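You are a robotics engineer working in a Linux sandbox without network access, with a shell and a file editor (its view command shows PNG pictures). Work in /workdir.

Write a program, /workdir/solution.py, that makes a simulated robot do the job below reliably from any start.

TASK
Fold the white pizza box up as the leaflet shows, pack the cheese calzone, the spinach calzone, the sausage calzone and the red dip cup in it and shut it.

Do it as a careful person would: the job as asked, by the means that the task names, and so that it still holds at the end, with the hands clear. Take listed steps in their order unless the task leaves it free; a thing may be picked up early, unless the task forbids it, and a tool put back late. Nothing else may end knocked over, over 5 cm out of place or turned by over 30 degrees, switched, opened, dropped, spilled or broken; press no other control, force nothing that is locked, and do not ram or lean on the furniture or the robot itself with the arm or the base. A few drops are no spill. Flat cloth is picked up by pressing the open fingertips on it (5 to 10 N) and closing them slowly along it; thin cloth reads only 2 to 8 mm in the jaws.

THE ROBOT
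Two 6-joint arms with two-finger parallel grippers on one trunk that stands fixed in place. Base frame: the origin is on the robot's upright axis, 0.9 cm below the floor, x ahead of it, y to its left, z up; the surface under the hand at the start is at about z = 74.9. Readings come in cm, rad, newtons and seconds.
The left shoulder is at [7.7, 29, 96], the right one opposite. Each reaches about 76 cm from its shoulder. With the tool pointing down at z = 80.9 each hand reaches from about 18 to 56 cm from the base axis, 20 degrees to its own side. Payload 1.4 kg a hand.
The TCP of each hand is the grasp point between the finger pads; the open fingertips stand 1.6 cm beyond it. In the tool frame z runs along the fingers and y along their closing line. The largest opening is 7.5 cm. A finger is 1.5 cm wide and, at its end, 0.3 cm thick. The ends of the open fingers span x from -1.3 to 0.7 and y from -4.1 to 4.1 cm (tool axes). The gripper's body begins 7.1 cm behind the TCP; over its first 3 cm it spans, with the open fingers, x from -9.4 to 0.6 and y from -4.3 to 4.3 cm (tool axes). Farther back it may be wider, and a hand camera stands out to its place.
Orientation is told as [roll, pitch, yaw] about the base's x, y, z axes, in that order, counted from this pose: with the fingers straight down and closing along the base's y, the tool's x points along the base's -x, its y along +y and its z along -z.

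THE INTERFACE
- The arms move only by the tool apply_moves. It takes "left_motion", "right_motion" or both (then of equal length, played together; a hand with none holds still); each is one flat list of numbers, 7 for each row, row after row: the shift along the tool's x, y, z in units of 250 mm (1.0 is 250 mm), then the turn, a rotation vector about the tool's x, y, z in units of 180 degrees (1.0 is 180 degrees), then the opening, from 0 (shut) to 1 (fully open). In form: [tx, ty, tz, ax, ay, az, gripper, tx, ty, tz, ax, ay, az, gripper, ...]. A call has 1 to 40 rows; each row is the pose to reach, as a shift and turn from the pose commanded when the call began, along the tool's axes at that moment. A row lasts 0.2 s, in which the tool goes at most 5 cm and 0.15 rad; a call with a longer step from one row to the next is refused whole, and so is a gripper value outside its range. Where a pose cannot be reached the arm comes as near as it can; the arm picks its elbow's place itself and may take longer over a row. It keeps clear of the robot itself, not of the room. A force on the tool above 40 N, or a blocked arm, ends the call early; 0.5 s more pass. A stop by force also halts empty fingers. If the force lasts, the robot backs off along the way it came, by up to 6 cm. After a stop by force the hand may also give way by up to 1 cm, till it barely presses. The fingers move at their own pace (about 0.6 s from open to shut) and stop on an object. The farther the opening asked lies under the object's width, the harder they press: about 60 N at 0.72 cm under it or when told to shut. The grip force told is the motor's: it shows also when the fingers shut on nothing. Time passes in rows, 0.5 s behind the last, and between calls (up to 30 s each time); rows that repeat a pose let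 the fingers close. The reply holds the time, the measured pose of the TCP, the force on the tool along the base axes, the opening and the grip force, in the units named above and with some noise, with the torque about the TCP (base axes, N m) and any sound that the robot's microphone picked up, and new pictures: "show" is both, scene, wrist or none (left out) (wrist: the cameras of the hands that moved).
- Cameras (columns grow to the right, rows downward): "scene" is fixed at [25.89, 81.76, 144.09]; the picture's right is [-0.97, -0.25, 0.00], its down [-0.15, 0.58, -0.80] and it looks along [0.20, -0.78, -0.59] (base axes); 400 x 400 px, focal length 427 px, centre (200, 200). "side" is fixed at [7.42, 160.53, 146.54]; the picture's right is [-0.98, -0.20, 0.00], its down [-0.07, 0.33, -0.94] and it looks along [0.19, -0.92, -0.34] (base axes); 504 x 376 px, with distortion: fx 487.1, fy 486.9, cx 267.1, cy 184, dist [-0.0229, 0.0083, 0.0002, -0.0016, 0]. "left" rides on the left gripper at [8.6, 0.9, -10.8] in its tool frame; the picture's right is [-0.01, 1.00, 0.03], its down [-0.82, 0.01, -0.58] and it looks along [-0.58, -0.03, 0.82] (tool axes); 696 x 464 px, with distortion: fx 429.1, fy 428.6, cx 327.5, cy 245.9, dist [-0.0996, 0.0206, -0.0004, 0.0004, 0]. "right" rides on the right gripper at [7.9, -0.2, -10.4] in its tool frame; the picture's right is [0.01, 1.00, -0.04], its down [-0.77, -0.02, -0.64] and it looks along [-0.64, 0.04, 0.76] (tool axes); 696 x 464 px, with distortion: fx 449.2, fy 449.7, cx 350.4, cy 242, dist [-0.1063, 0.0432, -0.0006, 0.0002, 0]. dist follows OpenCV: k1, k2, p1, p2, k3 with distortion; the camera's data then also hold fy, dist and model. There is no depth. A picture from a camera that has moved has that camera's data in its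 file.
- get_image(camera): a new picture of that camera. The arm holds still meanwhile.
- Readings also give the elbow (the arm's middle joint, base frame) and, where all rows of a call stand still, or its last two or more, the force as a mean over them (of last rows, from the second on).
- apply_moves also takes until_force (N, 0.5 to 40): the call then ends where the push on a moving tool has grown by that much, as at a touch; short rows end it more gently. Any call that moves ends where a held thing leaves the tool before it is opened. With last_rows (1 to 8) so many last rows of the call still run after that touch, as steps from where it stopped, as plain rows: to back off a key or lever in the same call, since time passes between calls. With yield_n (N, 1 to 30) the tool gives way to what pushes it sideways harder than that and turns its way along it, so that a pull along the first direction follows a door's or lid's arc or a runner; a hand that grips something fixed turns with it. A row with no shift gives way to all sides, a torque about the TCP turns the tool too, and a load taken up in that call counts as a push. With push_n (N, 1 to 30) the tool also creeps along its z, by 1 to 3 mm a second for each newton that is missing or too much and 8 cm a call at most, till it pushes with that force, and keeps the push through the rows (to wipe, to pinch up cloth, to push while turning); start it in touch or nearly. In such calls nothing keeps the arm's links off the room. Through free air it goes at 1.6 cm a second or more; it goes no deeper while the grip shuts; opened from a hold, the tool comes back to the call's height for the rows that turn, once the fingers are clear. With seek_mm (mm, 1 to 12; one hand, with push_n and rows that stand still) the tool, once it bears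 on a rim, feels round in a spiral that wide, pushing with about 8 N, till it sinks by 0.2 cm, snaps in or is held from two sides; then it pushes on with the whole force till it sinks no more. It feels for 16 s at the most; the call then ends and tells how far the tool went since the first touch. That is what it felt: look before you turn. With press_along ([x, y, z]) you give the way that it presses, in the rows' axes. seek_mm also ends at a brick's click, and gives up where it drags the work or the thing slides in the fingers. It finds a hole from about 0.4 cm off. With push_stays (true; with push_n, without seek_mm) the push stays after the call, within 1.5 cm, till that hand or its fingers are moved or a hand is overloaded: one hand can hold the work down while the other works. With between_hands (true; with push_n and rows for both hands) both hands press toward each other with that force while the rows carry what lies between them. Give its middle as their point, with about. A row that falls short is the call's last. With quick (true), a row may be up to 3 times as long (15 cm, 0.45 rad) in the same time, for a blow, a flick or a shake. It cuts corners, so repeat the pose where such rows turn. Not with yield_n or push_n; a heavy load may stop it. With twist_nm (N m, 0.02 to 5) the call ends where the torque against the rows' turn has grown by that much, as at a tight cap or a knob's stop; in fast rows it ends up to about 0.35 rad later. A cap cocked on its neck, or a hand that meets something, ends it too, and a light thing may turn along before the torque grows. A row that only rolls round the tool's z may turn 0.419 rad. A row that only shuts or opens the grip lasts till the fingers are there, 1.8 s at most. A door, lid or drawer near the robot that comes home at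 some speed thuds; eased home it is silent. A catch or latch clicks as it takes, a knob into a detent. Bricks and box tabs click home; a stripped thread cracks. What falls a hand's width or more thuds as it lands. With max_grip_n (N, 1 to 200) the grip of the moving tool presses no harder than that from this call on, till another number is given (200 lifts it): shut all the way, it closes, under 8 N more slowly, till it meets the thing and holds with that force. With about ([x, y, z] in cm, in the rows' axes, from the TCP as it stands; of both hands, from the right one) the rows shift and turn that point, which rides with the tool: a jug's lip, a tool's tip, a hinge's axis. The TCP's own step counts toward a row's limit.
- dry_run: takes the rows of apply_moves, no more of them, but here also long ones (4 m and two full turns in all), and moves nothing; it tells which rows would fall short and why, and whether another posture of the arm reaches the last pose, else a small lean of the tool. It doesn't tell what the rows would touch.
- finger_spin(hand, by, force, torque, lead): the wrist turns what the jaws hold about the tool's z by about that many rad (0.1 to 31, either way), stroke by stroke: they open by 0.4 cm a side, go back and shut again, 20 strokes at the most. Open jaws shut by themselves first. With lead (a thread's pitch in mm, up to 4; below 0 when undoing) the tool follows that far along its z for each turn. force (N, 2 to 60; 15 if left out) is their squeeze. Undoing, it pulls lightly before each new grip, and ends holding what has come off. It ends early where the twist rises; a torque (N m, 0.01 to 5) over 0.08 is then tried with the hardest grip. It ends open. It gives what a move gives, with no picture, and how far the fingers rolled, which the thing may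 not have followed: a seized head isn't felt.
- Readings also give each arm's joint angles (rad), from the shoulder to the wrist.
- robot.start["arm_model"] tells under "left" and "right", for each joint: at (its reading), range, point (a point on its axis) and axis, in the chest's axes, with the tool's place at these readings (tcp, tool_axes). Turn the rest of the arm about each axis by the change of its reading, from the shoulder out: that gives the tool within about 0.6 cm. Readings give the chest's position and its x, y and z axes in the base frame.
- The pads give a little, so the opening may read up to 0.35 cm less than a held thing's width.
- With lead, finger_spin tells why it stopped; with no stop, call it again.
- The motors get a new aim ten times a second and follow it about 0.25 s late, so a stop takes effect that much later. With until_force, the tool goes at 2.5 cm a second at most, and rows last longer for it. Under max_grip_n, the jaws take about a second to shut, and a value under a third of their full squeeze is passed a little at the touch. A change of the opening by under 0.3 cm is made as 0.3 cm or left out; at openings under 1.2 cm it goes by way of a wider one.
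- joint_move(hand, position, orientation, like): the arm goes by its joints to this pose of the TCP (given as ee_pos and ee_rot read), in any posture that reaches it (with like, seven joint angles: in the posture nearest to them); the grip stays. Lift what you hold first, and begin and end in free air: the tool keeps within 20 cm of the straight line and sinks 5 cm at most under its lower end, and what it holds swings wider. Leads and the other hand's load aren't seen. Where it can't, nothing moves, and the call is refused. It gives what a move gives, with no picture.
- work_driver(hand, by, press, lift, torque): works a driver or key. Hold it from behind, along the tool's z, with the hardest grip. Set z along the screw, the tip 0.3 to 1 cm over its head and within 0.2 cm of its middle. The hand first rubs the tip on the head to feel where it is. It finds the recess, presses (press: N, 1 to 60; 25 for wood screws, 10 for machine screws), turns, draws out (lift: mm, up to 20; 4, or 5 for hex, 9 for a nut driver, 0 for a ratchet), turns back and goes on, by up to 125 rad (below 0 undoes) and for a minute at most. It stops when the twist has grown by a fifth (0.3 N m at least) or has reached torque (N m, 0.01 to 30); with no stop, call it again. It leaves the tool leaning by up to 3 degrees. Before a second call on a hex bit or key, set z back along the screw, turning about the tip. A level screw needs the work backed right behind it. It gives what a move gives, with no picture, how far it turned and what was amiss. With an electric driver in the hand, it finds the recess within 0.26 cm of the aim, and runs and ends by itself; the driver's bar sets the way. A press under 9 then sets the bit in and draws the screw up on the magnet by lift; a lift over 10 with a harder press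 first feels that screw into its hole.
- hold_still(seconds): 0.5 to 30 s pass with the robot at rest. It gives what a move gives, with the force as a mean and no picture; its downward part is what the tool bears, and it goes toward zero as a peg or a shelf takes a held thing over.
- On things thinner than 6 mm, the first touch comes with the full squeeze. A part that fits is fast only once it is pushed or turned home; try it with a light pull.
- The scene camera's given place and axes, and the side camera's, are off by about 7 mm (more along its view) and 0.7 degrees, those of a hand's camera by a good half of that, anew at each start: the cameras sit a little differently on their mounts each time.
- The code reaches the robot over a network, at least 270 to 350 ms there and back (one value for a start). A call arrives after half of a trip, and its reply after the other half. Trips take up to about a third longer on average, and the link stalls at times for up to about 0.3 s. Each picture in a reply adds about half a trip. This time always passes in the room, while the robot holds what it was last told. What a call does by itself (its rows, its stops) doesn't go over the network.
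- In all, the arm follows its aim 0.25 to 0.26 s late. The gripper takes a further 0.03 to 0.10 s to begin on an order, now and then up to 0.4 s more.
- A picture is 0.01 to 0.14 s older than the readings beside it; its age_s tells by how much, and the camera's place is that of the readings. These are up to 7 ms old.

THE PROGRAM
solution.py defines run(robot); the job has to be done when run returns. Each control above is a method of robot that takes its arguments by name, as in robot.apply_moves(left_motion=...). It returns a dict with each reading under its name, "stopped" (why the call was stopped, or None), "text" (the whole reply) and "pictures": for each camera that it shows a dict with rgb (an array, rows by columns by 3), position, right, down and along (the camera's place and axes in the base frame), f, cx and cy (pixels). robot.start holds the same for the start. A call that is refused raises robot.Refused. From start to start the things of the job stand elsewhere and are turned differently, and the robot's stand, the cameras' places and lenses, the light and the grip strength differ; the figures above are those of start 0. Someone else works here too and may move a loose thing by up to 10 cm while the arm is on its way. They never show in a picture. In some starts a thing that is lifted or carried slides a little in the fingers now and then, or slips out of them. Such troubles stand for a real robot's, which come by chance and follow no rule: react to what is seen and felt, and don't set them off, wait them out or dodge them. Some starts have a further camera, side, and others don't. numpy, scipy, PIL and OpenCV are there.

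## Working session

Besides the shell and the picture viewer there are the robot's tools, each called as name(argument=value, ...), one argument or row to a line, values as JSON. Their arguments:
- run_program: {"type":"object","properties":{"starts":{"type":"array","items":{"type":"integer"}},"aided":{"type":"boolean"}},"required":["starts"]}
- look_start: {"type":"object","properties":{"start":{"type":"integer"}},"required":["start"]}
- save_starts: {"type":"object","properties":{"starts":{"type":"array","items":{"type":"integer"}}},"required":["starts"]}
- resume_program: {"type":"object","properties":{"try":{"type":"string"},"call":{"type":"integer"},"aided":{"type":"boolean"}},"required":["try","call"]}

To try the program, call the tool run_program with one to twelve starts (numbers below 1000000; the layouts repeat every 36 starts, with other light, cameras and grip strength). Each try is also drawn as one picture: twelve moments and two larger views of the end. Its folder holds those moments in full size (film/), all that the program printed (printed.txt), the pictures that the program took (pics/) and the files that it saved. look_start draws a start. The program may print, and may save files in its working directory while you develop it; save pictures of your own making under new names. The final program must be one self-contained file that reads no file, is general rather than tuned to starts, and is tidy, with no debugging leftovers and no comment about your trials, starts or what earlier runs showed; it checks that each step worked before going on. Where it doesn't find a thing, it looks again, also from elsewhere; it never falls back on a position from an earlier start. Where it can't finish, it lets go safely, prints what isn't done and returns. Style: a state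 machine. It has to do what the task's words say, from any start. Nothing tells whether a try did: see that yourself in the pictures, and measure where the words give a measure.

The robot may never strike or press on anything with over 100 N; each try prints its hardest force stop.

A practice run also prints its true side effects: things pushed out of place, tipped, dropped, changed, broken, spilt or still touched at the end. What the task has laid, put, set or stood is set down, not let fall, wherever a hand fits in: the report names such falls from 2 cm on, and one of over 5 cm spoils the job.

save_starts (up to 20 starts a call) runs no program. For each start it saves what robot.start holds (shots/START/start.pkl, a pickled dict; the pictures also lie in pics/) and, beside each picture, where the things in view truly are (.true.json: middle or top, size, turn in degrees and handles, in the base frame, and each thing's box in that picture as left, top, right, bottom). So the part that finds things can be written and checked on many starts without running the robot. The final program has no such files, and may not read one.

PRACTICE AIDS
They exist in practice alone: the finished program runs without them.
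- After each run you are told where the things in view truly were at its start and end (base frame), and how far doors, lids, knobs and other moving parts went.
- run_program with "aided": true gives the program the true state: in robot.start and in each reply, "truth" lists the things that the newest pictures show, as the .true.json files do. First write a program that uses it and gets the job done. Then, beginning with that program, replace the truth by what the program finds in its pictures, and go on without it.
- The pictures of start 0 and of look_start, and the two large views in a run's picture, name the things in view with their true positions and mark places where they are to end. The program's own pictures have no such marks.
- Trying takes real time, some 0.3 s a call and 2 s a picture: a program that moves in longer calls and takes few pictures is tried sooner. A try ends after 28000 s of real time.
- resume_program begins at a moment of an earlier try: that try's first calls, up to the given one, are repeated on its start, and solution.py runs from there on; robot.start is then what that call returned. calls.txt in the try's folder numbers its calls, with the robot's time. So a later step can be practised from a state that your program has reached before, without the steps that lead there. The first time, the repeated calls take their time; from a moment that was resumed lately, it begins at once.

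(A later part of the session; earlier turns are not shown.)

```bash
cd /workdir && cp -r dev old/dev_092 && for s in 366; do cat runs/092_start$s/notes.txt | cut -c1-220; done
```

```text
[19] SURVEY [ 43.5 -11.   74.1] 156 ([43.3, -10.7, 73.7], 155.0) inland 18.0 ca[55. 15.] ca[40. 22.] ca[ 46. -65.] cu[ 26. -58.] [-0.1  0.1  0.2] [ 0.3  0.3 -0.6]
[32] 19 Pinch s+ r(-20,1,0,46)  v0.80 ^45 s+=19(18) be+=0(0) | 44.0 -11.7 155 e-0.4,0.4,0
[61] 32 Sweep s+ l(20,-1,-3,-20) r(-6,0,42,90,225) v0.68 m-0.1 sw75/6 sw143/7 ^146 s+=84(84) be+=-10(-10) | 43.9 -11.6 155 e-0.1,0.4,0
[64]   hover calzone  shown 1.00 off 0.25 score 0.90
[76]   heard thud
[78] 61 Carry calzone [55. 15.] l(0,0,-20,0,0,1) v0.67 to [ 21.8 -49. ]175 w4.87 d[-0.  -0.   0.1] seen [ 21.7 -48.9] 1.0 true [ 21.1 -48.6 -73.2] 0
[89] FIND_FOOD [ 43.9 -11.5  74. ] 155 ([43.8, -11.2, 73.7], 155.0) inland 18.4 ca[39. 22.] ca[ 46. -65.] cu[ 26. -58.]
[100] FIND_FOOD [ 43.9 -11.5  74. ] 155 ([43.8, -11.2, 73.7], 155.0) inland 18.4 ca[39. 22.] ca[ 46. -65.] cu[ 26. -58.]
[113] FIND_FOOD [ 43.9 -11.5  74. ] 155 ([43.8, -11.2, 73.7], 155.0) inland 18.4 ca[39. 22.] ca[ 46. -65.] cu[ 26. -58.]
[124] FIND_FOOD [ 43.9 -11.5  74. ] 155 ([43.8, -11.2, 73.7], 155.0) inland 18.4 ca[39. 22.] ca[ 46. -65.] cu[ 26. -58.]
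[135] FIND_FOOD [ 43.9 -11.5  74. ] 155 ([43.8, -11.2, 73.7], 155.0) inland 18.4 ca[39. 22.] ca[ 46. -65.] cu[ 26. -58.]
[148] FIND_FOOD [ 43.9 -11.5  74. ] 155 ([43.8, -11.2, 73.7], 155.0) inland 18.4 ca[39. 22.] ca[ 46. -65.] cu[ 26. -58.]
[159] FIND_FOOD [ 43.9 -11.5  74. ] 155 ([43.8, -11.2, 73.7], 155.0) inland 18.4 ca[39. 22.] ca[ 46. -65.] cu[ 26. -58.]
[159] FIND_FOOD [ 43.9 -11.5  74. ] 155 ([43.8, -11.2, 73.7], 155.0) inland 18.4 ca[39. 22.] ca[ 46. -65.] cu[ 26. -58.]
[165] END SIDES faults 0 cpu 39
```

```bash
cd /workdir && cat dev/job.py dev/pack.py
```

```text
def look_round(cell, aside=0.0):
    """Pictures of all of the table that the hands can reach."""
    shots = []
    for arm in cell.arms.values():
        for x, y, distance in ((32, 12, 45), (66, 4, 55), (58, 42, 48), (36, 52, 45)):
            shots += view(cell, arm, np.array([x + aside / 2, (y + aside) * SIDE[arm.name], cell.table]), distance, 7.5)
        cell.park(arm)
    return shots + [cell.snap("scene")]


def calibrate(cell, arm, shots):
    """Learns the errors of an arm, its camera and its fingers from views of the blank with the hand turned all ways."""
    shots = [s for s in shots if s.camera == arm.name]
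    cell.park(arm.other)
    for k, (height, turns) in enumerate(((15, (0, 180)), (11, (90, 270)), (12, (45, 135, 225, 315)),
                                         (5, (0, 180)), (5, (90, 270)))):
        choice = Ways(itertools.product((0, 15), turns, (-8, 12, 20) if k < 3 else (0, 5)),
                      lambda tilt, turn, y: 0.01 * tilt + 0.01 * abs(y - 3),
                      lambda tilt, turn, y: [placed(rot(Y * -tilt * DEG) @ rz(turn * DEG) @ DOWN, np.array([0, y, height]))],
                      7.5).best(cell, arm)
        if choice:
            arm.go(cell.B @ choice.poses[0], 7.5, show="wrist")
            shots += cell.fresh
            cell.confirm_box()
        offset = tool_offset(shots) if k >= 2 else None
        if offset is not None:
            arm.offset = offset
            return


def release(cell, arm):
    """Sets down or lets go what the hand holds and lifts it clear; each move is made as far as it will go."""
    with contextlib.suppress(Fault):
        if len(arm.burden) and arm.width > 3:
            arm.nudge(-Z * (lowest(moved(arm.pose(), arm.burden)) - cell.table - CARD), 0.8, loose=True)
        arm.bear((0, 0, 0), rows=2)
    arm.burden = arm.burden[:0]
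    with contextlib.suppress(Fault):
        arm.jaws(min(7.5, arm.width + 1.5 * (arm.width > 0.08)), max_grip_n=200, loose=True)
    away = unit((arm.pose() - arm.other.pose())[:3, 3] * (1, 1, 0))
    for aside in (0 * away, 3 * away, 3 * X, 3 * Y * SIDE[arm.name]):
        height = lowest(arm.spheres()) - cell.table
        if height < 8:
            with contextlib.suppress(Fault):
                arm.rise(10 - height, aside)


def release_both(cell):
    """Frees the hands, the upper one first, as the lower one may be holding the blank in place."""
    arms = sorted(cell.arms.values(), key=lambda arm: -arm.pose()[2, 3])
    for arm in arms:
        release(cell, arm)
    for arm in arms:
        with contextlib.suppress(cell.robot.Refused):
            arm.resync()


def easiest(steps):
    """The step that is done best where the box lies, and its plan."""
    return max(((step, step.plan(step.cell.B)) for step in steps), key=lambda pair: pair[1].score, default=(None, NO_PLAN))


class State(enum.Enum):
    SURVEY = "find the box"
    SIDES = "fold the sides up"
    EARS = "fold the ears in"
    FRONT = "roll the front wall over the ears"
    FLAPS = "fold the lid's wings and flap"
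    PACK = "pack the food"
    READY = "look the packed box over"
    SHUT = "shut the lid"
    CHECK = "check the shut box"
    FIND_FOOD = "look for the food"
    RECOVER = "let go and look again"
    GIVE_UP = "give up"
    DONE = "done"


class Job:
    """The state machine. A visit to a state does one piece of what the measured box still lacks."""

    STAGES = list(State)[:9]
    VISITS = {State.SURVEY: 4, State.SIDES: 28, State.EARS: 28, State.FRONT: 36, State.FLAPS: 32, State.PACK: 28,
              State.READY: 20, State.SHUT: 16, State.CHECK: 5, State.FIND_FOOD: 12, State.RECOVER: 40, State.GIVE_UP: 1}
    # How far each panel is bent so that it springs back to about upright, and the least angle that will do.
    # The flap is left leaning outward: it holds the lid shut by pressing on the front wall.
    BENDS = {"side": (148, 76), "front ear": (148, 70), "back ear": (165, 84), "wing": (160, 84), "flap": (122, 63)}

    def __init__(self, robot):
        self.cell = Cell(robot)
        self.first = self.cell.fresh
        self.state = self.stage = State.SURVEY
        self.visits = collections.Counter()
        self.step, self.moves, self.trouble = None, [], "it did not work in several tries"

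    def run(self):
        while self.state is not State.DONE:
            self.state = self.visit(self.state)

    def visit(self, state):
        self.visits[state] += 1
        if state in self.STAGES:
            self.stage, self.step = state, None
        if self.visits[state] > self.VISITS[state]:
            return State.GIVE_UP
        try:
            return getattr(self, state.name.lower())()
        except (Fault, self.cell.robot.Refused) as fault:
            self.trouble = str(fault)
            return State.RECOVER

    def survey(self):
        cell = self.cell
        shots = look_round(cell, 4 * (self.visits[State.SURVEY] - 1))
        middle = sorted(shots[:-1], key=lambda s: abs(s.on_level(s.size / 2, cell.table)[0, 1]))[:4]
        cell.find_box(shots[-1:] + middle + self.first, 26, 180)
        blank = [(T, low - 0.8, high + 0.8) for T, low, high in box_blocks(cell.B, cell.ang).values()]
        shots, self.first = self.first + shots, []
        for arm in (None, *cell.arms.values()):
            if arm:
                calibrate(cell, arm, shots)
            for shot in shots:
                cell.box.place(shot)
            *cell.edges, foot = find_edges([Map(shot, cell.table, blank) for shot in shots], cell.B[:2, 3])
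            cell.leaflet = (above(foot, cell.table), (0, -22, 0), (20, 22, 27))
        cell.watch(shots)
        return State.SIDES

    def find_food(self):
        self.cell.watch(look_round(self.cell, (0, 7, -7)[self.visits[State.FIND_FOOD] % 3]))
        return self.stage

    def lacking(self, *kinds):
        """The next step for each panel of these kinds that does not stand yet."""
        cell, steps = self.cell, []
        for name in PANELS:
            kind = name.rstrip("+-")
            if kind not in kinds:
                continue
            bend = Ear if "ear" in kind else Sweep
            (top, least), tries = self.BENDS[kind], min(len(cell.tried[bend.__name__, name]), 3)
            if cell.ang[name] < 8 and bend is Sweep:
                steps.append(Pinch(cell, name))
            elif cell.ang[name] < least - 3 * max(tries - 1, 0):
                steps.append(bend(cell, name, min(top + 4 * tries, 172)))
        return steps

    def advance(self, steps):
        """Does the easiest of the steps, or the next thing that brings the box to a place where it can be done."""
        cell = self.cell
        if cell.food_missing():
            return State.FIND_FOOD
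        step, plan = easiest(steps)
        station, blockers = best_station(cell, step, plan, 0.2 + 0.15 * len(self.moves))
        strays = list(filter(cell.on_lid if self.stage in (State.READY, State.SHUT) else cell.on_blank, cell.food))
        if strays + blockers:
            return self.clear((strays + blockers)[0], station)
        if station is not cell.B:
            step, plan = easiest([Move(cell, wall, station) for wall in handles(cell)])
            if not plan.work:
                step, plan = easiest([Drag(cell, station)])
            if not plan.work:
                raise Fault("the box cannot be moved")
        self.step, self.moves = step, self.moves + [step.name] if isinstance(step, (Move, Drag)) else []
        step.perform(plan)
        return self.stage

    def clear(self, food, station):
        """Takes a piece of food out of the way; if there is no place for it, the work goes round it."""
        cell = self.cell
        carries = [Carry(cell, food, targets) for targets in (aside_targets(cell, food, station), relay_targets(cell, 0.8))]
        food.toll += 0.05
        if carries[0].ease < 0.2 and Rake(cell, food).choice or any(carry.choice for carry in carries):
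            return self.carry(carries)
        food.toll += 1
        return self.stage

    def carry(self, carries):
        self.step = max(carries, key=lambda carry: carry.score)
        if self.step.ease < 0.2:
            rake = Rake(self.cell, self.step.food)
            if rake.choice and not (self.step.choice and len(rake.tried) > 5):
                self.step = rake
        if not self.step.choice:
            raise Fault(f"a {self.step.food.kind} is out of reach")
        self.step.perform()
        return self.stage

    def sides(self):
        steps = self.lacking("side")
        return self.advance(steps) if steps else State.EARS

    def overbent(self, *kinds):
        """The steps that set the panels of these kinds back that lean too far inward."""
        cell = self.cell
        return [Move(cell, name, cell.B) for kind in kinds for name in PANELS
                if name.startswith(kind) and cell.ang[name] > Move.ANGLES[kind][1] and name not in self.moves]

    def ears(self):
        # The inner wall's edge is lifted first: afterwards the ears would be in the hand's way.
        if apply(unfold(self.cell.ang)["inner"], (0, -21.9, 0))[2] < 0.75:
            return self.advance([Pinch(self.cell, "inner")])
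        steps = self.lacking("front ear", "back ear")
        # The ears of a side that leans inward would jam on the base.
        return self.advance(self.overbent("side") or steps) if steps else State.FRONT

    def front(self):
        cell = self.cell
        if cell.box.latched:
            return State.FLAPS if cell.clicks >= 2 or len(cell.tried["Latch", "front"]) > 1 else self.advance([Latch(cell)])
        # The ears of a side that has sagged stand too high for the inner wall to get over them.
        sagged = [Move(cell, name, cell.B) for name in handles(cell) if cell.ang[name] < 78 and name not in self.moves]
        return self.advance(sagged or [Roll(cell)])

    def lid_folds(self):
        return self.lacking("wing") or self.lacking("flap") or self.overbent("wing", "flap")

    def flaps(self):
        steps = self.lid_folds()
        return self.advance(steps) if steps else State.PACK

    def pack(self):
        cell = self.cell
        if cell.food_missing():
            return State.FIND_FOOD
        loose = [food for food in cell.food if not packed(cell, food)]
        if not loose:
            return State.READY
        carries = [Carry(cell, food, slot_targets(cell, food)) for food in loose]
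        if max(carry.score for carry in carries) < 0.3:
            carries += [Carry(cell, food, relay_targets(cell, 0.3)) for food in loose]
        return self.carry(carries)

    def ready(self):
        """A finger may have bent a panel while packing; an ear that stands outward would keep the back wall down."""
        cell, ears, visits = self.cell, ("back ear+", "back ear-"), self.visits[State.READY]
        shots = overview(cell, (0, 9, 2), 38)
        cell.box.loosen(0.4, 1)
        cell.inspect(shots, ears)
        cell.watch(shots)
        if cell.food_missing() or not all(packed(cell, food) for food in cell.food):
            return State.PACK
        steps = [Ear(cell, name, min(88 + 12 * visits, 165)) for name in ears if cell.ang[name] < 79] or self.lid_folds()
        return self.advance(steps) if steps and visits < 14 else State.SHUT

    def shut(self):
        cell = self.cell
        if lid_shut(cell):
            return State.CHECK
        lifted = lid_slope(cell) > 4 or len(cell.tried["LiftLid", "lid"]) > 2 * len(cell.tried["ShutLid", "lid"]) + (lid_slope(cell) < 1)
        return self.advance([ShutLid(cell) if lifted else LiftLid(cell)])

    def check(self):
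        cell = self.cell
        cell.box.loosen(0.4, 1)
        cell.inspect(overview(cell, (0, -1, 5), 42, Y), ["lid"])
        cell.park(*cell.arms.values())
        return State.DONE if lid_shut(cell) else State.SHUT

    def recover(self):
        cell = self.cell
        release_both(cell)
        if self.stage is not State.SURVEY:
            shots = overview(cell, (0, 5, 0), 44)
            cell.park(*cell.arms.values())
            scene = cell.snap("scene")
            cell.find_box([scene] + shots, 15, 45)
            cell.inspect(shots, self.step.changes if self.step else [])
            cell.watch([scene] + shots)
        return self.stage

    def give_up(self):
        try:
            release_both(self.cell)
            self.cell.park(*self.cell.arms.values())
        except (Fault, self.cell.robot.Refused) as fault:
            print(f"The hands could not be drawn clear: {fault}")
        left = ", ".join(stage.value for stage in self.STAGES[self.STAGES.index(self.stage):])
        print(f"Not done: {left}. Last trouble: {self.trouble}.")
        return State.DONE


def run(robot):
    Job(robot).run()
# Places in the box (x, y, turn). At each, the inner finger comes down beside the end of the one before it.
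SLOTS = [(-3.1, -5.0, 0), (5.1, -3.1, 90), (3.1, 5.5, 180), (-5.1, 3.3, 270)]


@functools.cache
def grasps(kind):
    """Poses of the hand in the frame of a piece of food, with their costs."""
    if kind == "cup":
        choices = itertools.product(range(0, 360, 20), [0], range(-45, 41, 5), (0, -5, 5), [0])
    else:
        choices = itertools.product((0, 180), (0, -7, 7, -14, 14), range(-45, 41, 5), (0, -5, 5), (0, -1.2, 1.2))
    out, hand = {}, hand_spheres(7.5)
    for turn, skew, tilt, cant, along in choices:
        R = rz((turn + skew) * DEG) @ rot(X * cant * DEG) @ rot(Y * tilt * DEG) @ DOWN
        low = hand[:, :3] @ R[2] - hand[:, 3]
        if low[hand[:, 2] < -2.5].min() > low.min() + 0.4 and not (skew and along):
            T = frame(R, (along - 0.9 * R[0, 2], -0.9 * R[1, 2], 0.3 * (not cant) - low.min()))
            out[turn, skew, tilt, cant, along] = T, 0.0022 * skew ** 2 + 0.004 * abs(tilt) + 0.17 * abs(cant) + 0.2 * abs(along)
    return out


def slot_of(cell, food):
    """The nearest place in the box, and how far off it the food lies."""
    off = np.linalg.norm(np.array(SLOTS)[:, :2] - food.within(cell.B), axis=1)
    return off.argmin(), off.min()


def packed(cell, food):
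    """Whether a piece of food lies in the box, clear of where the lid's wings and flap come down."""
    S = moved(inv(cell.B), food.spheres(0))
    return (np.abs(S[:, :2] - (0, 0.3)).max(1) + S[:, 3]).max() < 9.9


def slot_targets(cell, food):
    """The free places in the box, as (cost, pose in the box frame)."""
    taken = {slot_of(cell, f)[0] for f in cell.food if f is not food and cell.in_box(f)}
    if food.kind == "cup":
        return [(0, level(5.2 * np.sign(x), 0.3 + 5.9 * np.sign(y), turn, CARD / 2))
                for k, (x, y, _) in enumerate(SLOTS) if k not in taken for turn in range(0, 360, 30)]
    return [((0.1 + 0.15 * flipped) * ((k + 1) % 4 not in taken), level(*slot, CARD / 2) @ level(0, 0, 180 * flipped))
            for k, slot in enumerate(SLOTS) if k not in taken for flipped in (0, 1)]


def relay_targets(cell, cost):
    """Places on the open lid and on the base, where food can be taken up again with another grasp or by the other hand."""
    free = [21, 25] * (not any(map(cell.on_lid, cell.food))) + [3] * (not any(map(cell.on_blank, cell.food)))
    return [(cost + 0.001 * abs(turn % 180 - 90), level(0, y, turn, CARD / 2)) for y in free for turn in range(0, 360, 30)]


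def awkward(cell, P):
    """The cost of food lying at these places, too far from the shoulders or too near them."""
    reach = np.min([np.linalg.norm(P - arm.chain.base[:2], axis=-1) for arm in cell.arms.values()], 0)
    return 0.03 * np.maximum(np.abs(reach - 37) - 7, 0) + 0.04 * np.maximum(29 - P[..., 0], 0)


def aside_targets(cell, food, station):
    """Free places on the table, out of the way of the box as it goes to a station and is worked on there."""
    swept = moved(np.array([between(cell.B, station, t) for t in (0, 0.5, 1)]), outline_spheres({})).reshape(-1, 4)
    others = np.vstack([f.spheres(cell.table) for f in cell.food if f is not food] + [swept[:1]])
    poses = np.array([level(x, y, turn, cell.table) for x in range(24, 64, 3) for y in range(-51, 61, 3)
                      for turn in range(0, 180, 30) if np.hypot(*food.place - (x, y)) < 45])
    S = moved(poses, BODY[food.kind][::2])
    on_blank = Blocks(list(box_blocks(station, {}).values()) + list(box_blocks(cell.B, {}).values())).gap(S)
    free = np.min([on_blank - 2.2, gap_between(S, swept) - 2, gap_between(S, others) - 2.5,
                   Blocks([cell.leaflet]).gap(S) - 8, cell.inland(S[..., :3]).min(1) - 3], 0)
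    cost = 0.04 * np.maximum(8 - on_blank, 0) + 0.06 * np.maximum(5 - gap_between(S, others), 0)
    cost += awkward(cell, poses[:, :2, 3]) + 0.002 * np.linalg.norm(poses[:, :2, 3] - food.place, axis=1)
    return [(cost[k], inv(cell.B) @ poses[k] @ level(0, 0, turn))
            for k in [k for k in np.argsort(cost) if free[k] > 0][:90] for turn in (0, 180)]


def still_there(cell, arm, food):
    """A last look before the fingers come down beside a piece of food. If it has moved, they go up and look for it."""
    if food.alarms > 1 or not cell.map(cell.snap(arm.name)).misses(food):
        return True
    place, food.doubt = food.place, 2.0
    cell.watch(view(cell, arm, np.r_[place, cell.table], 38, 7.5))
    food.alarms += np.linalg.norm(food.place - place) < 1
    return False


class Carry:
    """Takes a piece of food to the best of some targets, each given as (cost, pose in the box frame)."""

    LOOK = shift(3, 0, -9)
    changes = ()

    def __init__(self, cell, food, targets):
        self.cell, self.food, self.targets = cell, food, targets
        self.tried = cell.tried[food]
        self.score, self.ease, self.choice = -9.0, -9.0, None
        self.plan()

    def plan(self):
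        cell, table = self.cell.without(self.food), grasps(self.food.kind)
        source = inv(cell.B) @ self.food.pose(cell.table)
        others = np.vstack([f.spheres(cell.table) for f in cell.food if not cell.in_box(f)] + [np.zeros((1, 4))])
        fingers = moved(self.food.pose(cell.table) @ np.array([T for T, _ in table.values()]), finger_spheres(7.5))
        crowded = dict(zip(table, 0.4 * np.maximum(1.8 - gap_between(fingers, others), 0)))
        picks = Ways(table, lambda *key: table[key][1] + crowded[key],
                     lambda *key: [source @ T for T in (table[key][0] @ self.LOOK, table[key][0], above(table[key][0], 8))],
                     7.5, margin=-0.5 if cell.in_box(self.food) else 0.3)
        # The walls merely guide a finger that brushes them, but the back ears would be bent outward.
        ears = Blocks([block for name, block in box_blocks(np.eye(4), cell.ang).items() if "back ear" in name])
        for arm in cell.arms.values():
            found = {pick.key: pick for pick in picks.rank(cell, arm, cell.B, self.tried) if not pick.blockers}
            self.ease = max([self.ease] + [pick.score for pick in found.values()])
            found = dict(itertools.islice(found.items(), len(self.targets) and 2000 // len(self.targets) + 1))
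            puts = found and Ways([(*key, n) for key in found for n in range(len(self.targets))],
                                  lambda *key: 1 - found[key[:-1]].score + self.targets[key[-1]][0],
                                  lambda *key: [above(self.targets[key[-1]][1], z) @ table[key[:-1]][0] for z in (8, 0)],
                                  6, margin=-1).rank(cell, arm, cell.B)
            put = next((put for put in puts if ears.gap(moved(put.poses[1], hand_spheres(6.5))) > 0.4), None)
            if put and put.score > self.score:
                self.score, self.choice = put.score, put

    def perform(self):
        cell, food, arm = self.cell, self.food, self.choice.arm
        cell.park(arm.other)
        grasp, expected = grasps(food.kind)[self.choice.key[:-1]][0], food.pose(cell.table)
        arm.go(expected @ grasp @ self.LOOK, 7.5, show="wrist")
        food.doubt += 1
        cell.watch()
        if food.kind == "cup":
            food.yaw = yaw_of(expected)
        distance, angle = apart(food.pose(cell.table), expected)
        if food not in cell.food or distance > 2 or angle > 0.2:
            return
        self.tried.append((arm.name, self.choice.key[:-1]))
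        arm.line(above(food.pose(cell.table) @ grasp, 3.2))
        arm.settle(0.2)
        if still_there(cell, arm, food):
            self.bring(arm, self.pick(arm, grasp))

    def bring(self, arm, held):
        """Sets the food down at its target or, if the box is no longer there, where it came from."""
        cell, target = self.cell, self.targets[self.choice.key[-1]][1]
        arm.go(cell.B @ above(target, 8) @ held, show="wrist")
        try:
            cell.confirm_box()
        except Fault:
            arm.go(self.food.pose(cell.table + 8) @ held)
            self.put(arm, held, self.food.pose(cell.table + CARD))
            raise
        self.put(arm, held, cell.B @ target)

    def pick(self, arm, grasp):
        """Takes the food low down with a light grip; gives the hand's pose in the food's frame."""
        cell, food = self.cell, self.food
        T = food.pose(cell.table) @ grasp
        arm.line(above(T, 0.3), step=0.8)
        arm.settle(0.2)
        touch_down(arm, T, TIP)
        floor = lowest(moved(arm.pose(), finger_spheres(7.5))) + 0.1
        # The hand keeps a height best when it comes to it from above.
        T = food.pose(floor) @ grasp
        arm.line([above(T, 2), T], step=0.8)
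        for _ in range(2):
            high = (arm.pose() - T)[2, 3]
            if high > 0.15:
                arm.line(above(arm.target(), -high))
        arm.send([arm.slack()], 0, 10, max_grip_n=4)
        self.feel(arm)
        held = inv(food.pose(floor)) @ arm.pose()
        held[:2, 3] += held[:2, 1] * ((grasp - held)[:2, 3] @ held[:2, 1])
        cell.food.remove(food)
        arm.burden = moved(inv(held), BODY[food.kind])
        arm.line(above(T, 7.5 if cell.on_blank(food) else 3), step=0.8)
        self.feel(arm)
        return held

    def feel(self, arm):
        if not 4.0 < arm.width < 6.3:
            raise Fault(f"the {self.food.kind} is not between the fingers")

    def put(self, arm, held, target):
        cell, food = self.cell, self.food
        arm.line(above(target, np.clip((arm.target() - target @ held)[2, 3] - 0.8, 2, 6.8)) @ held)
        arm.settle(0.4)
        arm.line(target @ held, step=0.8)
        arm.settle(0.3, 2)
        self.feel(arm)
        arm.jaws(min(7.5, arm.width + 1.2), max_grip_n=200, loose=True)
        food.put(arm.pose() @ inv(held))
        cell.food.append(food)
        arm.burden = arm.burden[:0]
        self.tried.clear()
        arm.rise(9, show="wrist")
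        cell.study()
        cell.watch()
        if food.doubt > 0.6:
            cell.watch(view(cell, arm, target[:3, 3], 30))


def strokes(cell, food):
    """The best of the free ways to slide a piece of food, as {(direction, length): cost}."""
    blocks, out = Blocks([cell.leaflet] + cell.without(food).things()), {}
    for turn, length in itertools.product(range(0, 360, 20), (6, 11, 17)):
        path = food.spheres(cell.table) + np.linspace(0, length, 7)[:, None, None] * np.r_[rz(turn * DEG) @ X, 0]
        gap = np.minimum(blocks.gap(path), cell.inland(path[..., :3]).min(1) - 3)
        gain = awkward(cell, food.place) - awkward(cell, path[-1, :, :2].mean(0))
        if gain > -0.05 and (gap[1:] > np.clip(gap[0] - 0.2, -0.7, 2)).all():
            out[turn, length] = 0.05 * max(6 - gap[-1], 0) + 0.016 * length - 2 * gain
    return dict(sorted(out.items(), key=lambda item: item[1])[:12])


class Rake:
    """Slides a piece of food that lies where it cannot be grasped, with the shut fingers set down behind it."""

    STANCES = stances((0, 15, 30, 42, 51, 58), 30)
    changes = ()

    def __init__(self, cell, food):
        self.cell, self.food, self.tried = cell, food, cell.tried["Rake", "food"]
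        costs, body = strokes(cell, food), food.spheres(0) - (*food.place, 0, 0)
        along = {turn: rz(turn * DEG) @ X for turn, _ in costs}
        rear = {turn: (body[:, 3] - body[:, :3] @ a)[np.abs(body[:, :3] @ cross(Z, a)) < 1.5].max() for turn, a in along.items()}
        # A stroke is made with the tips trailing; the flatter the fingers lie, the more they may rest on the food.
        keys = [(turn, length, behind, *stance) for turn, length in costs for stance, R in self.STANCES.items()
                for behind, flat in ((1.5, -0.1), (0.3, 0.6), (-0.8, 0.7)) if -R[:, 2] @ along[turn] > flat]

        def poses(turn, length, behind, *stance):
            R, a = self.STANCES[stance], along[turn]
            height = max(0, 2 + (behind + 1.3) * R[2, 2] / max(-R[:, 2] @ a, 0.05))
            T = inv(cell.B) @ placed(R, (*food.place, cell.table + height) - (rear[turn] + behind) * a)
            return [shift(*(s * a + z * Z) @ cell.B[:3, :3]) @ T for s, z in ((0, 4), (0, 0), (length + 1, 0), (length, 6))]

        ways = keys and Ways(keys, lambda turn, length, behind, *_: costs[turn, length] + 0.25 * (1.5 - behind), poses, 0, margin=0.3)
        choices = [c for arm in cell.arms.values() if ways for c in ways.rank(cell.without(food), arm, cell.B, self.tried)]
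        self.choice = max((c for c in choices if not c.blockers), key=lambda c: c.score, default=None)

    def perform(self):
        cell, food, arm = self.cell, self.food, self.choice.arm
        (turn, length), start = self.choice.key[:2], np.r_[food.place, cell.table]
        along, (hover, low) = rz(turn * DEG) @ X, cell.B @ self.choice.poses[:2]
        food.doubt += 1
        cell.watch(view(cell, arm, start, 32))
        if food not in cell.food or np.linalg.norm(food.place - start[:2]) > 1:
            return
        self.tried.append((arm.name, self.choice.key))
        cell.park(arm.other)
        arm.go(hover, 0)
        arm.settle(0.3)
        if not still_there(cell, arm, food):
            return
        arm.line(low, step=0.8)
        arm.bear(-2.5 * Z)
        arm.nudge((length + 1) * along, 0.8, push=2 * along - 2 * Z, loose=True)
        arm.rise(6, -along)
        food.put(shift(*length * along) @ food.pose(0))
        cell.watch(view(cell, arm, start + 0.6 * length * along, 38))
```

```bash
cd /workdir && python3 tools/lg.py 092_start366 61 80 sausage | cut -c1-230; sed -n 60,82p runs/092_start366/calls.txt | cut -c1-200
```

```text
61 l go<view 19.2,2.9,19.7 F -1,1,2 w0.0 g43 box -0.1,-0.2 0  1.0,-29.1,0.8/-79/0 
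62 l go<carry 4.6,-34.5,7.7 F 6,2,-0 w7.5 g0 box 0.0,0.0 0  1.0,-29.1,0.8/-79/0 
63 l line<carry 1.2,-29.2,3.4 F 7,1,0 w7.5 g0 box 0.0,0.0 0  1.0,-29.1,0.8/-79/0 
65 l line<pick 1.3,-29.2,0.4 F 0,-1,3 w7.5 g0 box 0.0,0.0 0  1.0,-29.1,0.8/-79/0 
66 l line<touch_down 1.2,-29.2,-0.1 F 1,0,6 w7.5 g0 box 0.0,0.0 0  1.0,-29.1,0.8/-79/0 
67 l bear<touch_down 1.2,-29.2,-0.1 F 2,-0,8 w7.5 g0 box 0.0,0.0 0  1.0,-29.1,0.8/-79/0 
68 l line<pick 1.2,-29.2,0.3 F 0,0,3 w7.5 g0 box 0.0,0.0 0  1.0,-29.1,0.8/-79/0 
69 l pick<carry 1.2,-29.3,0.4 F 5,2,0 w4.89 g4 box 0.0,0.0 0  1.0,-29.1,0.9/-79/0 
70 l line<pick 1.4,-29.2,2.9 F -0,0,-4 w4.87 g4 box 0.0,0.0 0  1.3,-29.0,3.2/-79/1 
71 l go<bring 22.3,-48.9,3.2 F -4,-4,-2 w4.87 g3 box 0.0,0.0 0  21.5,-48.2,3.8/-31/1 
72 l line<put 22.3,-49.0,2.2 F 3,3,0 w4.87 g3 box 0.0,0.0 0  21.5,-48.4,3.0/-31/1 
73 l settle<put 21.9,-49.3,2.5 F 3,4,0 w4.89 g3 box 0.0,0.0 0  21.1,-48.8,3.3/-31/0 
74 l line<put 22.1,-49.1,-0.2 F -1,-1,2 w4.87 g3 box 0.0,0.0 0  21.3,-48.5,0.6/-30/0 
75 l settle<put 22.0,-49.2,-0.1 F 2,3,1 w4.87 g4 box 0.0,0.0 0  21.1,-48.6,0.7/-30/0 
76 l jaws<put 21.8,-49.2,-0.1 F 3,3,2 w6.09 g0 box 0.0,0.0 0  21.1,-48.6,-73.2/-30/0 
77 l line<rise 21.7,-49.3,9.1 F -0,1,-3 w6.09 g0 box 0.0,0.0 0  21.1,-48.6,-73.2/-30/0 
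78 l go<view 20.0,-46.5,15.2 F 5,1,-1 w0.0 g42 box 0.0,0.0 0  21.1,-48.6,-73.2/-30/0 
79 l go<view 30.5,-24.6,28.6 F -2,-1,2 w7.5 g0 box 0.0,0.0 0  21.1,-48.6,-73.2/-30/0 
80 l go<view 9.0,-28.7,32.9 F 3,2,-2 w7.5 g0 box 0.0,0.0 0  21.1,-48.6,-73.2/-30/0 
60 226.7 s apply_moves
61 231.2 s apply_moves
62 244.0 s apply_moves
63 246.7 s apply_moves
64 247.1 s get_image
65 249.6 s apply_moves
66 251.1 s apply_moves
67 252.6 s apply_moves
68 255.4 s apply_moves
69 258.5 s apply_moves
70 260.4 s apply_moves
71 263.7 s apply_moves
72 265.5 s apply_moves
73 266.8 s apply_moves
74 268.8 s apply_moves
75 270.1 s apply_moves
76 271.8 s apply_moves
77 274.5 s apply_moves
78 278.3 s apply_moves
79 282.3 s apply_moves
80 291.0 s apply_moves
81 298.9 s apply_moves
82 301.4 s apply_moves
```

```bash
cd /workdir && cat dev/arm.py
```

```text
class Fault(Exception):
    """A step did not go as planned."""


class Arm:
    """Moves one arm. Poses are true ones; the motors' friction and the reading's error are allowed for."""

    DEAD = np.array([0.0055, 0.0055, 0.0035, 0.018, 0.017, 0.013])
    SAG = np.array([0, 0.004, 0.0025, 0.001, 0, 0])
    STIFF = np.array([80.0, 80, 80, 15, 10, 10])
    # How far (cm) the fingertips stay behind their reading for each newton that they push with.
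    GIVE = 0.045

    def __init__(self, cell, name):
        self.cell, self.name = cell, name
        self.chain = Chain(name, cell.robot.start["arm_model"][name])
        self.err = Errors(self.chain)
        self.offset = np.eye(4)
        self.trim = np.zeros((2, 6))
        self.burden = np.zeros((0, 4))
        self.update(cell.robot.start)
        self.grip = self.width / 7.5
        self.restart()

    def restart(self):
        self.cmd, self.goal, self.cancelled = self.read.copy(), self.q.copy(), None
        self.way, self.load = np.zeros(6), np.zeros(6)

    def resync(self):
        """In free air, commands the present pose outright, as it is not sure where a failed move left the command."""
        T = self.read
        self.cell.call("joint_move", hand=self.name, position=T[:3, 3].tolist(), orientation=rpy_of(T).tolist(),
                       like=self.chain.reading(self.q).tolist())
        self.restart()
        self.cmd = T

    def cancel(self):
        """A stop cancels the commands of both arms; the aim of a push is kept in mind."""
        self.cancelled, self.cmd = self.cmd if self.load.any() else None, self.read.copy()

    def resumed(self, count):
        """A motion of so many rows that takes a cancelled push up again."""
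        if self.cancelled is None:
            return {}
        return self.motion([between(self.cmd, self.cancelled, min((k + 1) / 4, 1)) for k in range(count)], [self.grip] * count)

    def accept(self):
        """Takes the place where the arm has got to as its goal."""
        self.goal = self.q.copy()

    def update(self, reply):
        if self.name + "_ee_pos" in reply:
            self.read = pose_of(reply[self.name + "_ee_pos"], reply[self.name + "_ee_rot"])
            self.q = self.chain.ik(self.read)[0]
            self.width = reply[self.name + "_grip_width"]
            self.squeeze = reply[self.name + "_gripper_force"]
            self.force = np.array(reply[self.name + "_contact_force"])

    @property
    def other(self):
        return self.cell.arms["left" if self.name == "right" else "right"]

    def pose(self):
        return self.err.true(self.read) @ self.offset

    def target(self):
        return self.err.true(self.chain.fk(self.goal)) @ self.offset

    def reading(self, T):
        """What is read when the tool truly stands at T."""
        return self.err.read(T @ inv(self.offset))

    def solve(self, readings):
        """Joint angles for poses as they are read."""
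        Q, room = self.chain.ik(readings)
        if room.min() < min(self.chain.ik(self.read)[1], 0) - 0.06:
            raise Fault(f"{self.name} arm: the pose is out of its range")
        return np.clip(Q, self.chain.low + 0.02, self.chain.high - 0.02)

    def spheres(self):
        return arm_spheres(self.chain, self.chain.ik(self.pose())[0], self.width)

    def aims(self, Q, push=(0, 0, 0), spot=TIP):
        """Poses to command for these joint angles, so that the tool's spot pushes with that force."""
        out, before = [], self.load
        for k, q in enumerate(Q):
            way = np.clip(self.way + (q - self.goal) / 0.003, -1, 1)
            full = np.r_[push, cross(self.chain.fk(q)[:3, :3] @ spot, push)]
            load = before + (full - before) * min(1, (k + 1) / min(len(Q), 3))
            # The motors take up their friction over several rows, or the force read jumps.
            n = int(np.abs(way - self.way)[:3].max() / (0.6 if np.linalg.norm(push) > 10 else 1.1)) + 1
            for t in np.arange(1, n + 1) / n:
                p, w, f = (a + t * (b - a) for a, b in ((self.goal, q), (self.way, way), (self.load, load)))
                J = self.chain.jacobian(p)
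                friction = w * (self.DEAD + 0.00055 * np.abs(J[2])) + ((1 - w) * self.trim[0] + (1 + w) * self.trim[1]) / 2
                out.append(self.chain.fk(p + friction - self.SAG + J.T @ f / 100 / self.STIFF))
            self.goal, self.way, self.load = q, way, load
        return out

    def join(self, aims):
        """Fills in aims where a step would be too long for one row."""
        out = []
        for A, B in zip([self.cmd] + aims, aims):
            d, a = apart(A, B)
            n = int(max(d / 4.8, a / 0.145)) + 1
            out += [between(A, B, (i + 1) / n) for i in range(n)]
        return out

    def motion(self, aims, grips):
        """The rows through these aims, which from now on count as commanded."""
        rows = [(*D[:3, 3] / 25, *rotvec(D[:3, :3]) / np.pi, grip) for D, grip in zip(inv(self.cmd) @ aims, grips)]
        self.cmd, self.grip, self.cancelled = aims[-1], rows[-1][-1], None
        return {self.name + "_motion": np.ravel(rows).tolist()}

    def send(self, aims, width=None, hold=1, loose=False, **options):
        """Plays the aims. The opening goes to width (cm), or through a list of widths.

        A loose move goes on where the fingers lose what is between them.
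        """
        hold = hold if self.other.cancelled is None else max(hold, 4 - len(aims))
        aims = self.join(aims + [aims[-1] if aims else self.cmd] * hold)
        grips = np.atleast_1d(self.grip if width is None else np.divide(width, 7.5))
        grips = np.interp(np.arange(len(aims)), np.linspace(0, max(len(aims) - hold - 1, 1), len(grips)), grips)
        show = options.pop("show", "none")
        for k in range(0, len(aims), 40):
            passed = [self.cmd] + aims[k:k + 40]
            reply = self.cell.call("apply_moves", **self.motion(passed[1:], grips[k:]), **self.other.resumed(len(passed) - 1),
                                   show=show if k + 40 >= len(aims) else "none", **options)
            if reply["stopped"]:
                self.cancel()
                self.other.cancel()
                if "held thing left" in reply["stopped"] and (loose or self.other.name + " hand" in reply["stopped"]):
                    done = min(k + int(re.search(r"row (\d+)", reply["stopped"])[1]), len(aims) - 1)
                    return self.send(aims[done:], grips[done:] * 7.5, 0, loose, show=show)
                self.restart()
                raise Fault(f"{self.name} arm: {reply['stopped']}")
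            short = re.search(r"out of reach.*row (\d+): (.*?); short by ([\d.]+)", reply["text"])
            if short:
                A, B = passed[int(short[1]) - 1:][:2]
                self.cmd = between(B, A, min(1, float(short[3]) / (apart(A, B)[0] + 1e-6)))
                self.accept()
                raise Fault(f"{self.name} arm: {short[2]}")
        return reply

    def line(self, poses, step=1.5, turn=0.1, push=(0, 0, 0), spot=TIP, **options):
        """Straight lines through the poses."""
        path, A = [], self.chain.fk(self.goal)
        for T in np.reshape(poses, (-1, 4, 4)):
            B = self.reading(T)
            d, a = apart(A, B)
            n = int(max(d / step, a / turn) - 1e-6) + 1
            path += [between(A, B, (i + 1) / n) for i in range(n)]
            A = B
        return self.send(self.aims(self.solve(np.array(path)), push, spot), **options)

    def through(self, poses, push, spots, widths=None, **options):
        """Goes on from where it has got to through close poses, each with its own spot and opening."""
        self.accept()
        aims, openings = [], [self.grip * 7.5]
        for k, (T, spot) in enumerate(zip(poses, spots)):
            more = self.aims([self.solve(self.reading(T))], push, spot)
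            aims += more
            openings += openings[-1:] * (len(more) - 1) + [widths[k] if widths else openings[-1]]
        return self.send(aims, openings[1:], loose=True, **options)

    def nudge(self, way, step=1.5, **options):
        """A straight move from where the hand has got to."""
        self.accept()
        return self.line(shift(*way) @ self.pose(), step, **options)

    def bear(self, push, spot=TIP, rows=3, **options):
        """Pushes, where the hand has got to, with this force."""
        self.accept()
        return self.send(self.aims([self.goal] * rows, push, spot), loose=True, **options)

    def rise(self, height, aside=(0, 0, 0), **options):
        """Ends any push and lifts the hand, toward the shoulder as far as its reach demands."""
        self.accept()
        T = self.pose()
        home = unit((self.chain.base - T[:3, 3]) * (1, 1, 0))
        ends = [shift(*(height * Z + aside + back * home)) @ T for back in (0, 1, 2, -1, 4, -3)]
        end = max(ends, key=lambda E: min(self.chain.ik(self.reading(E))[1], 0))
        return self.line([T] * (1 + self.load.any()) + [end], loose=True, **options)

    def jaws(self, width, rows=3, **options):
        return self.send([], width, rows, **options)

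    def slack(self):
        """The aim that takes the strain off the joints, so that the hand does not creep on."""
        self.goal, self.way, self.load = self.q.copy(), np.zeros(6), np.zeros(6)
        return self.chain.fk(self.goal - self.SAG)

    def adapt(self, rate):
        """Learns each joint's friction, in the way that it last went, from how far it stayed short."""
        short = np.clip(self.goal - self.q, -0.02, 0.02) * (np.abs(self.way) > 0.9)
        self.trim[(self.way > 0).astype(int), range(6)] += rate * short

    def settle(self, within=0.15, tries=3):
        """In free air, takes out what the arm has stayed short of its goal."""
        for _ in range(tries):
            d, a = apart(self.read, self.chain.fk(self.goal))
            if d < within and a < 0.025:
                break
            self.adapt(0.7)
            short = self.goal - self.q
            self.way = np.where(np.abs(short) > 0.003, np.sign(short), self.way)
            self.send(self.aims([self.goal]))

    def go(self, T, width=None, **options):
        """Goes to a pose through free air."""
        end = self.solve(self.reading(T))
        gap = self.cell.gauge(self, max(self.width, width or 0))
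        self.trim *= 0.5
        Q = [q for a, b in self.route(self.goal, end, gap) for q in self.steps(a, b, 3.4, 0.115)]
        return self.send(self.aims(self.lowered(Q, gap) if len(self.burden) else Q), width, **options)

    def lowered(self, Q, gap):
        """The path, brought as far down as there is room, so that what the hand carries has no long way to fall."""
        T, down = self.chain.fk(np.array(Q)), np.eye(4) - shift(*Z)
        height, drop = lowest(moved(T, self.burden)) - self.cell.table, np.zeros(len(Q))
        for _ in range(30):
            trial = np.clip(height - 3, 0, drop + 0.5)
            q, room = self.chain.ik(T + trial[:, None, None] * down)
            drop = np.where((room > 0.03) & (gap(q) > 2.9), trial, drop)
        run = np.cumsum(np.r_[0, np.linalg.norm(np.diff(T[:, :2, 3], axis=0), axis=1) + 0.3])
        eased = (height - drop - 0.5 * np.abs(run - run[:, None])).max(1)
        return self.chain.ik(T + np.maximum(height - eased, 0)[:, None, None] * down)[0]

    def steps(self, a, b, step, turn):
        T = self.chain.fk(np.linspace(a, b, 5))
        d, w = np.max([apart(A, B) for A, B in zip(T, T[1:])], 0) * 4
        return np.linspace(a, b, int(max(d / step, w / turn)) + 2)[1:]

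    def route(self, start, end, gap):
        """Legs in joint space that keep clear of everything; the ends may lie closer than the rest."""
        ends = [(self.chain.fk(q), min(gap(q) - 0.3, 2.5)) for q in (start, end)]

        def clear(a, b):
            Q = self.steps(a, b, 1.5, 0.08)
            P = self.chain.fk(Q)[:, :3, 3]
            need = np.min([g + 0.2 * np.linalg.norm(P - T[:3, 3], axis=1) for T, g in ends], 0)
            return (gap(Q) > np.minimum(need, 2.5)).all()

        def raised(q, T):
            ways = [T @ shift(0, 0, -back) for back in (0, 4)]
            Q, room = self.chain.ik(np.array([shift(0, 0, up) @ A for up in (5, 10) for A in ways]))
            return [p for p in Q[room > 0.05] if clear(q, p)]

        if clear(start, end):
            return [(start, end)]
        trees = [[[q]] + [[q, p] for p in raised(q, T)] for q, (T, _) in zip((start, end), ends)]
        for a in trees[0]:
            for b in trees[1]:
                if clear(a[-1], b[-1]):
                    return list(zip(a + b[::-1], (a + b[::-1])[1:]))
        rng = np.random.default_rng(0)
        for k in range(1500):
            target = np.clip(start + (end - start) * rng.random() + rng.normal(0, 0.6, 6),
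                             self.chain.low + 0.1, self.chain.high - 0.1)
            joined = []
            for tree in trees[::1 if k % 2 else -1]:
                near = min(tree, key=lambda p: np.linalg.norm(p[-1] - target))
                if not joined:
                    target = near[-1] + (target - near[-1]) * min(1, 0.7 / np.linalg.norm(target - near[-1]))
                if self.chain.ik(self.chain.fk(target))[1] < 0.05 or not clear(near[-1], target):
                    break
                tree.append(near + [target])
                joined.append(tree)
            if len(joined) == 2:
                nodes, legs = trees[0][-1] + trees[1][-1][-2::-1], []
                while len(nodes) > 1:
                    far = next(j for j in range(len(nodes) - 1, 0, -1) if j == 1 or clear(nodes[0], nodes[j]))
                    legs.append((nodes[0], nodes[far]))
                    nodes = nodes[far:]
                return legs
        raise Fault(f"{self.name} arm: no free way")
```

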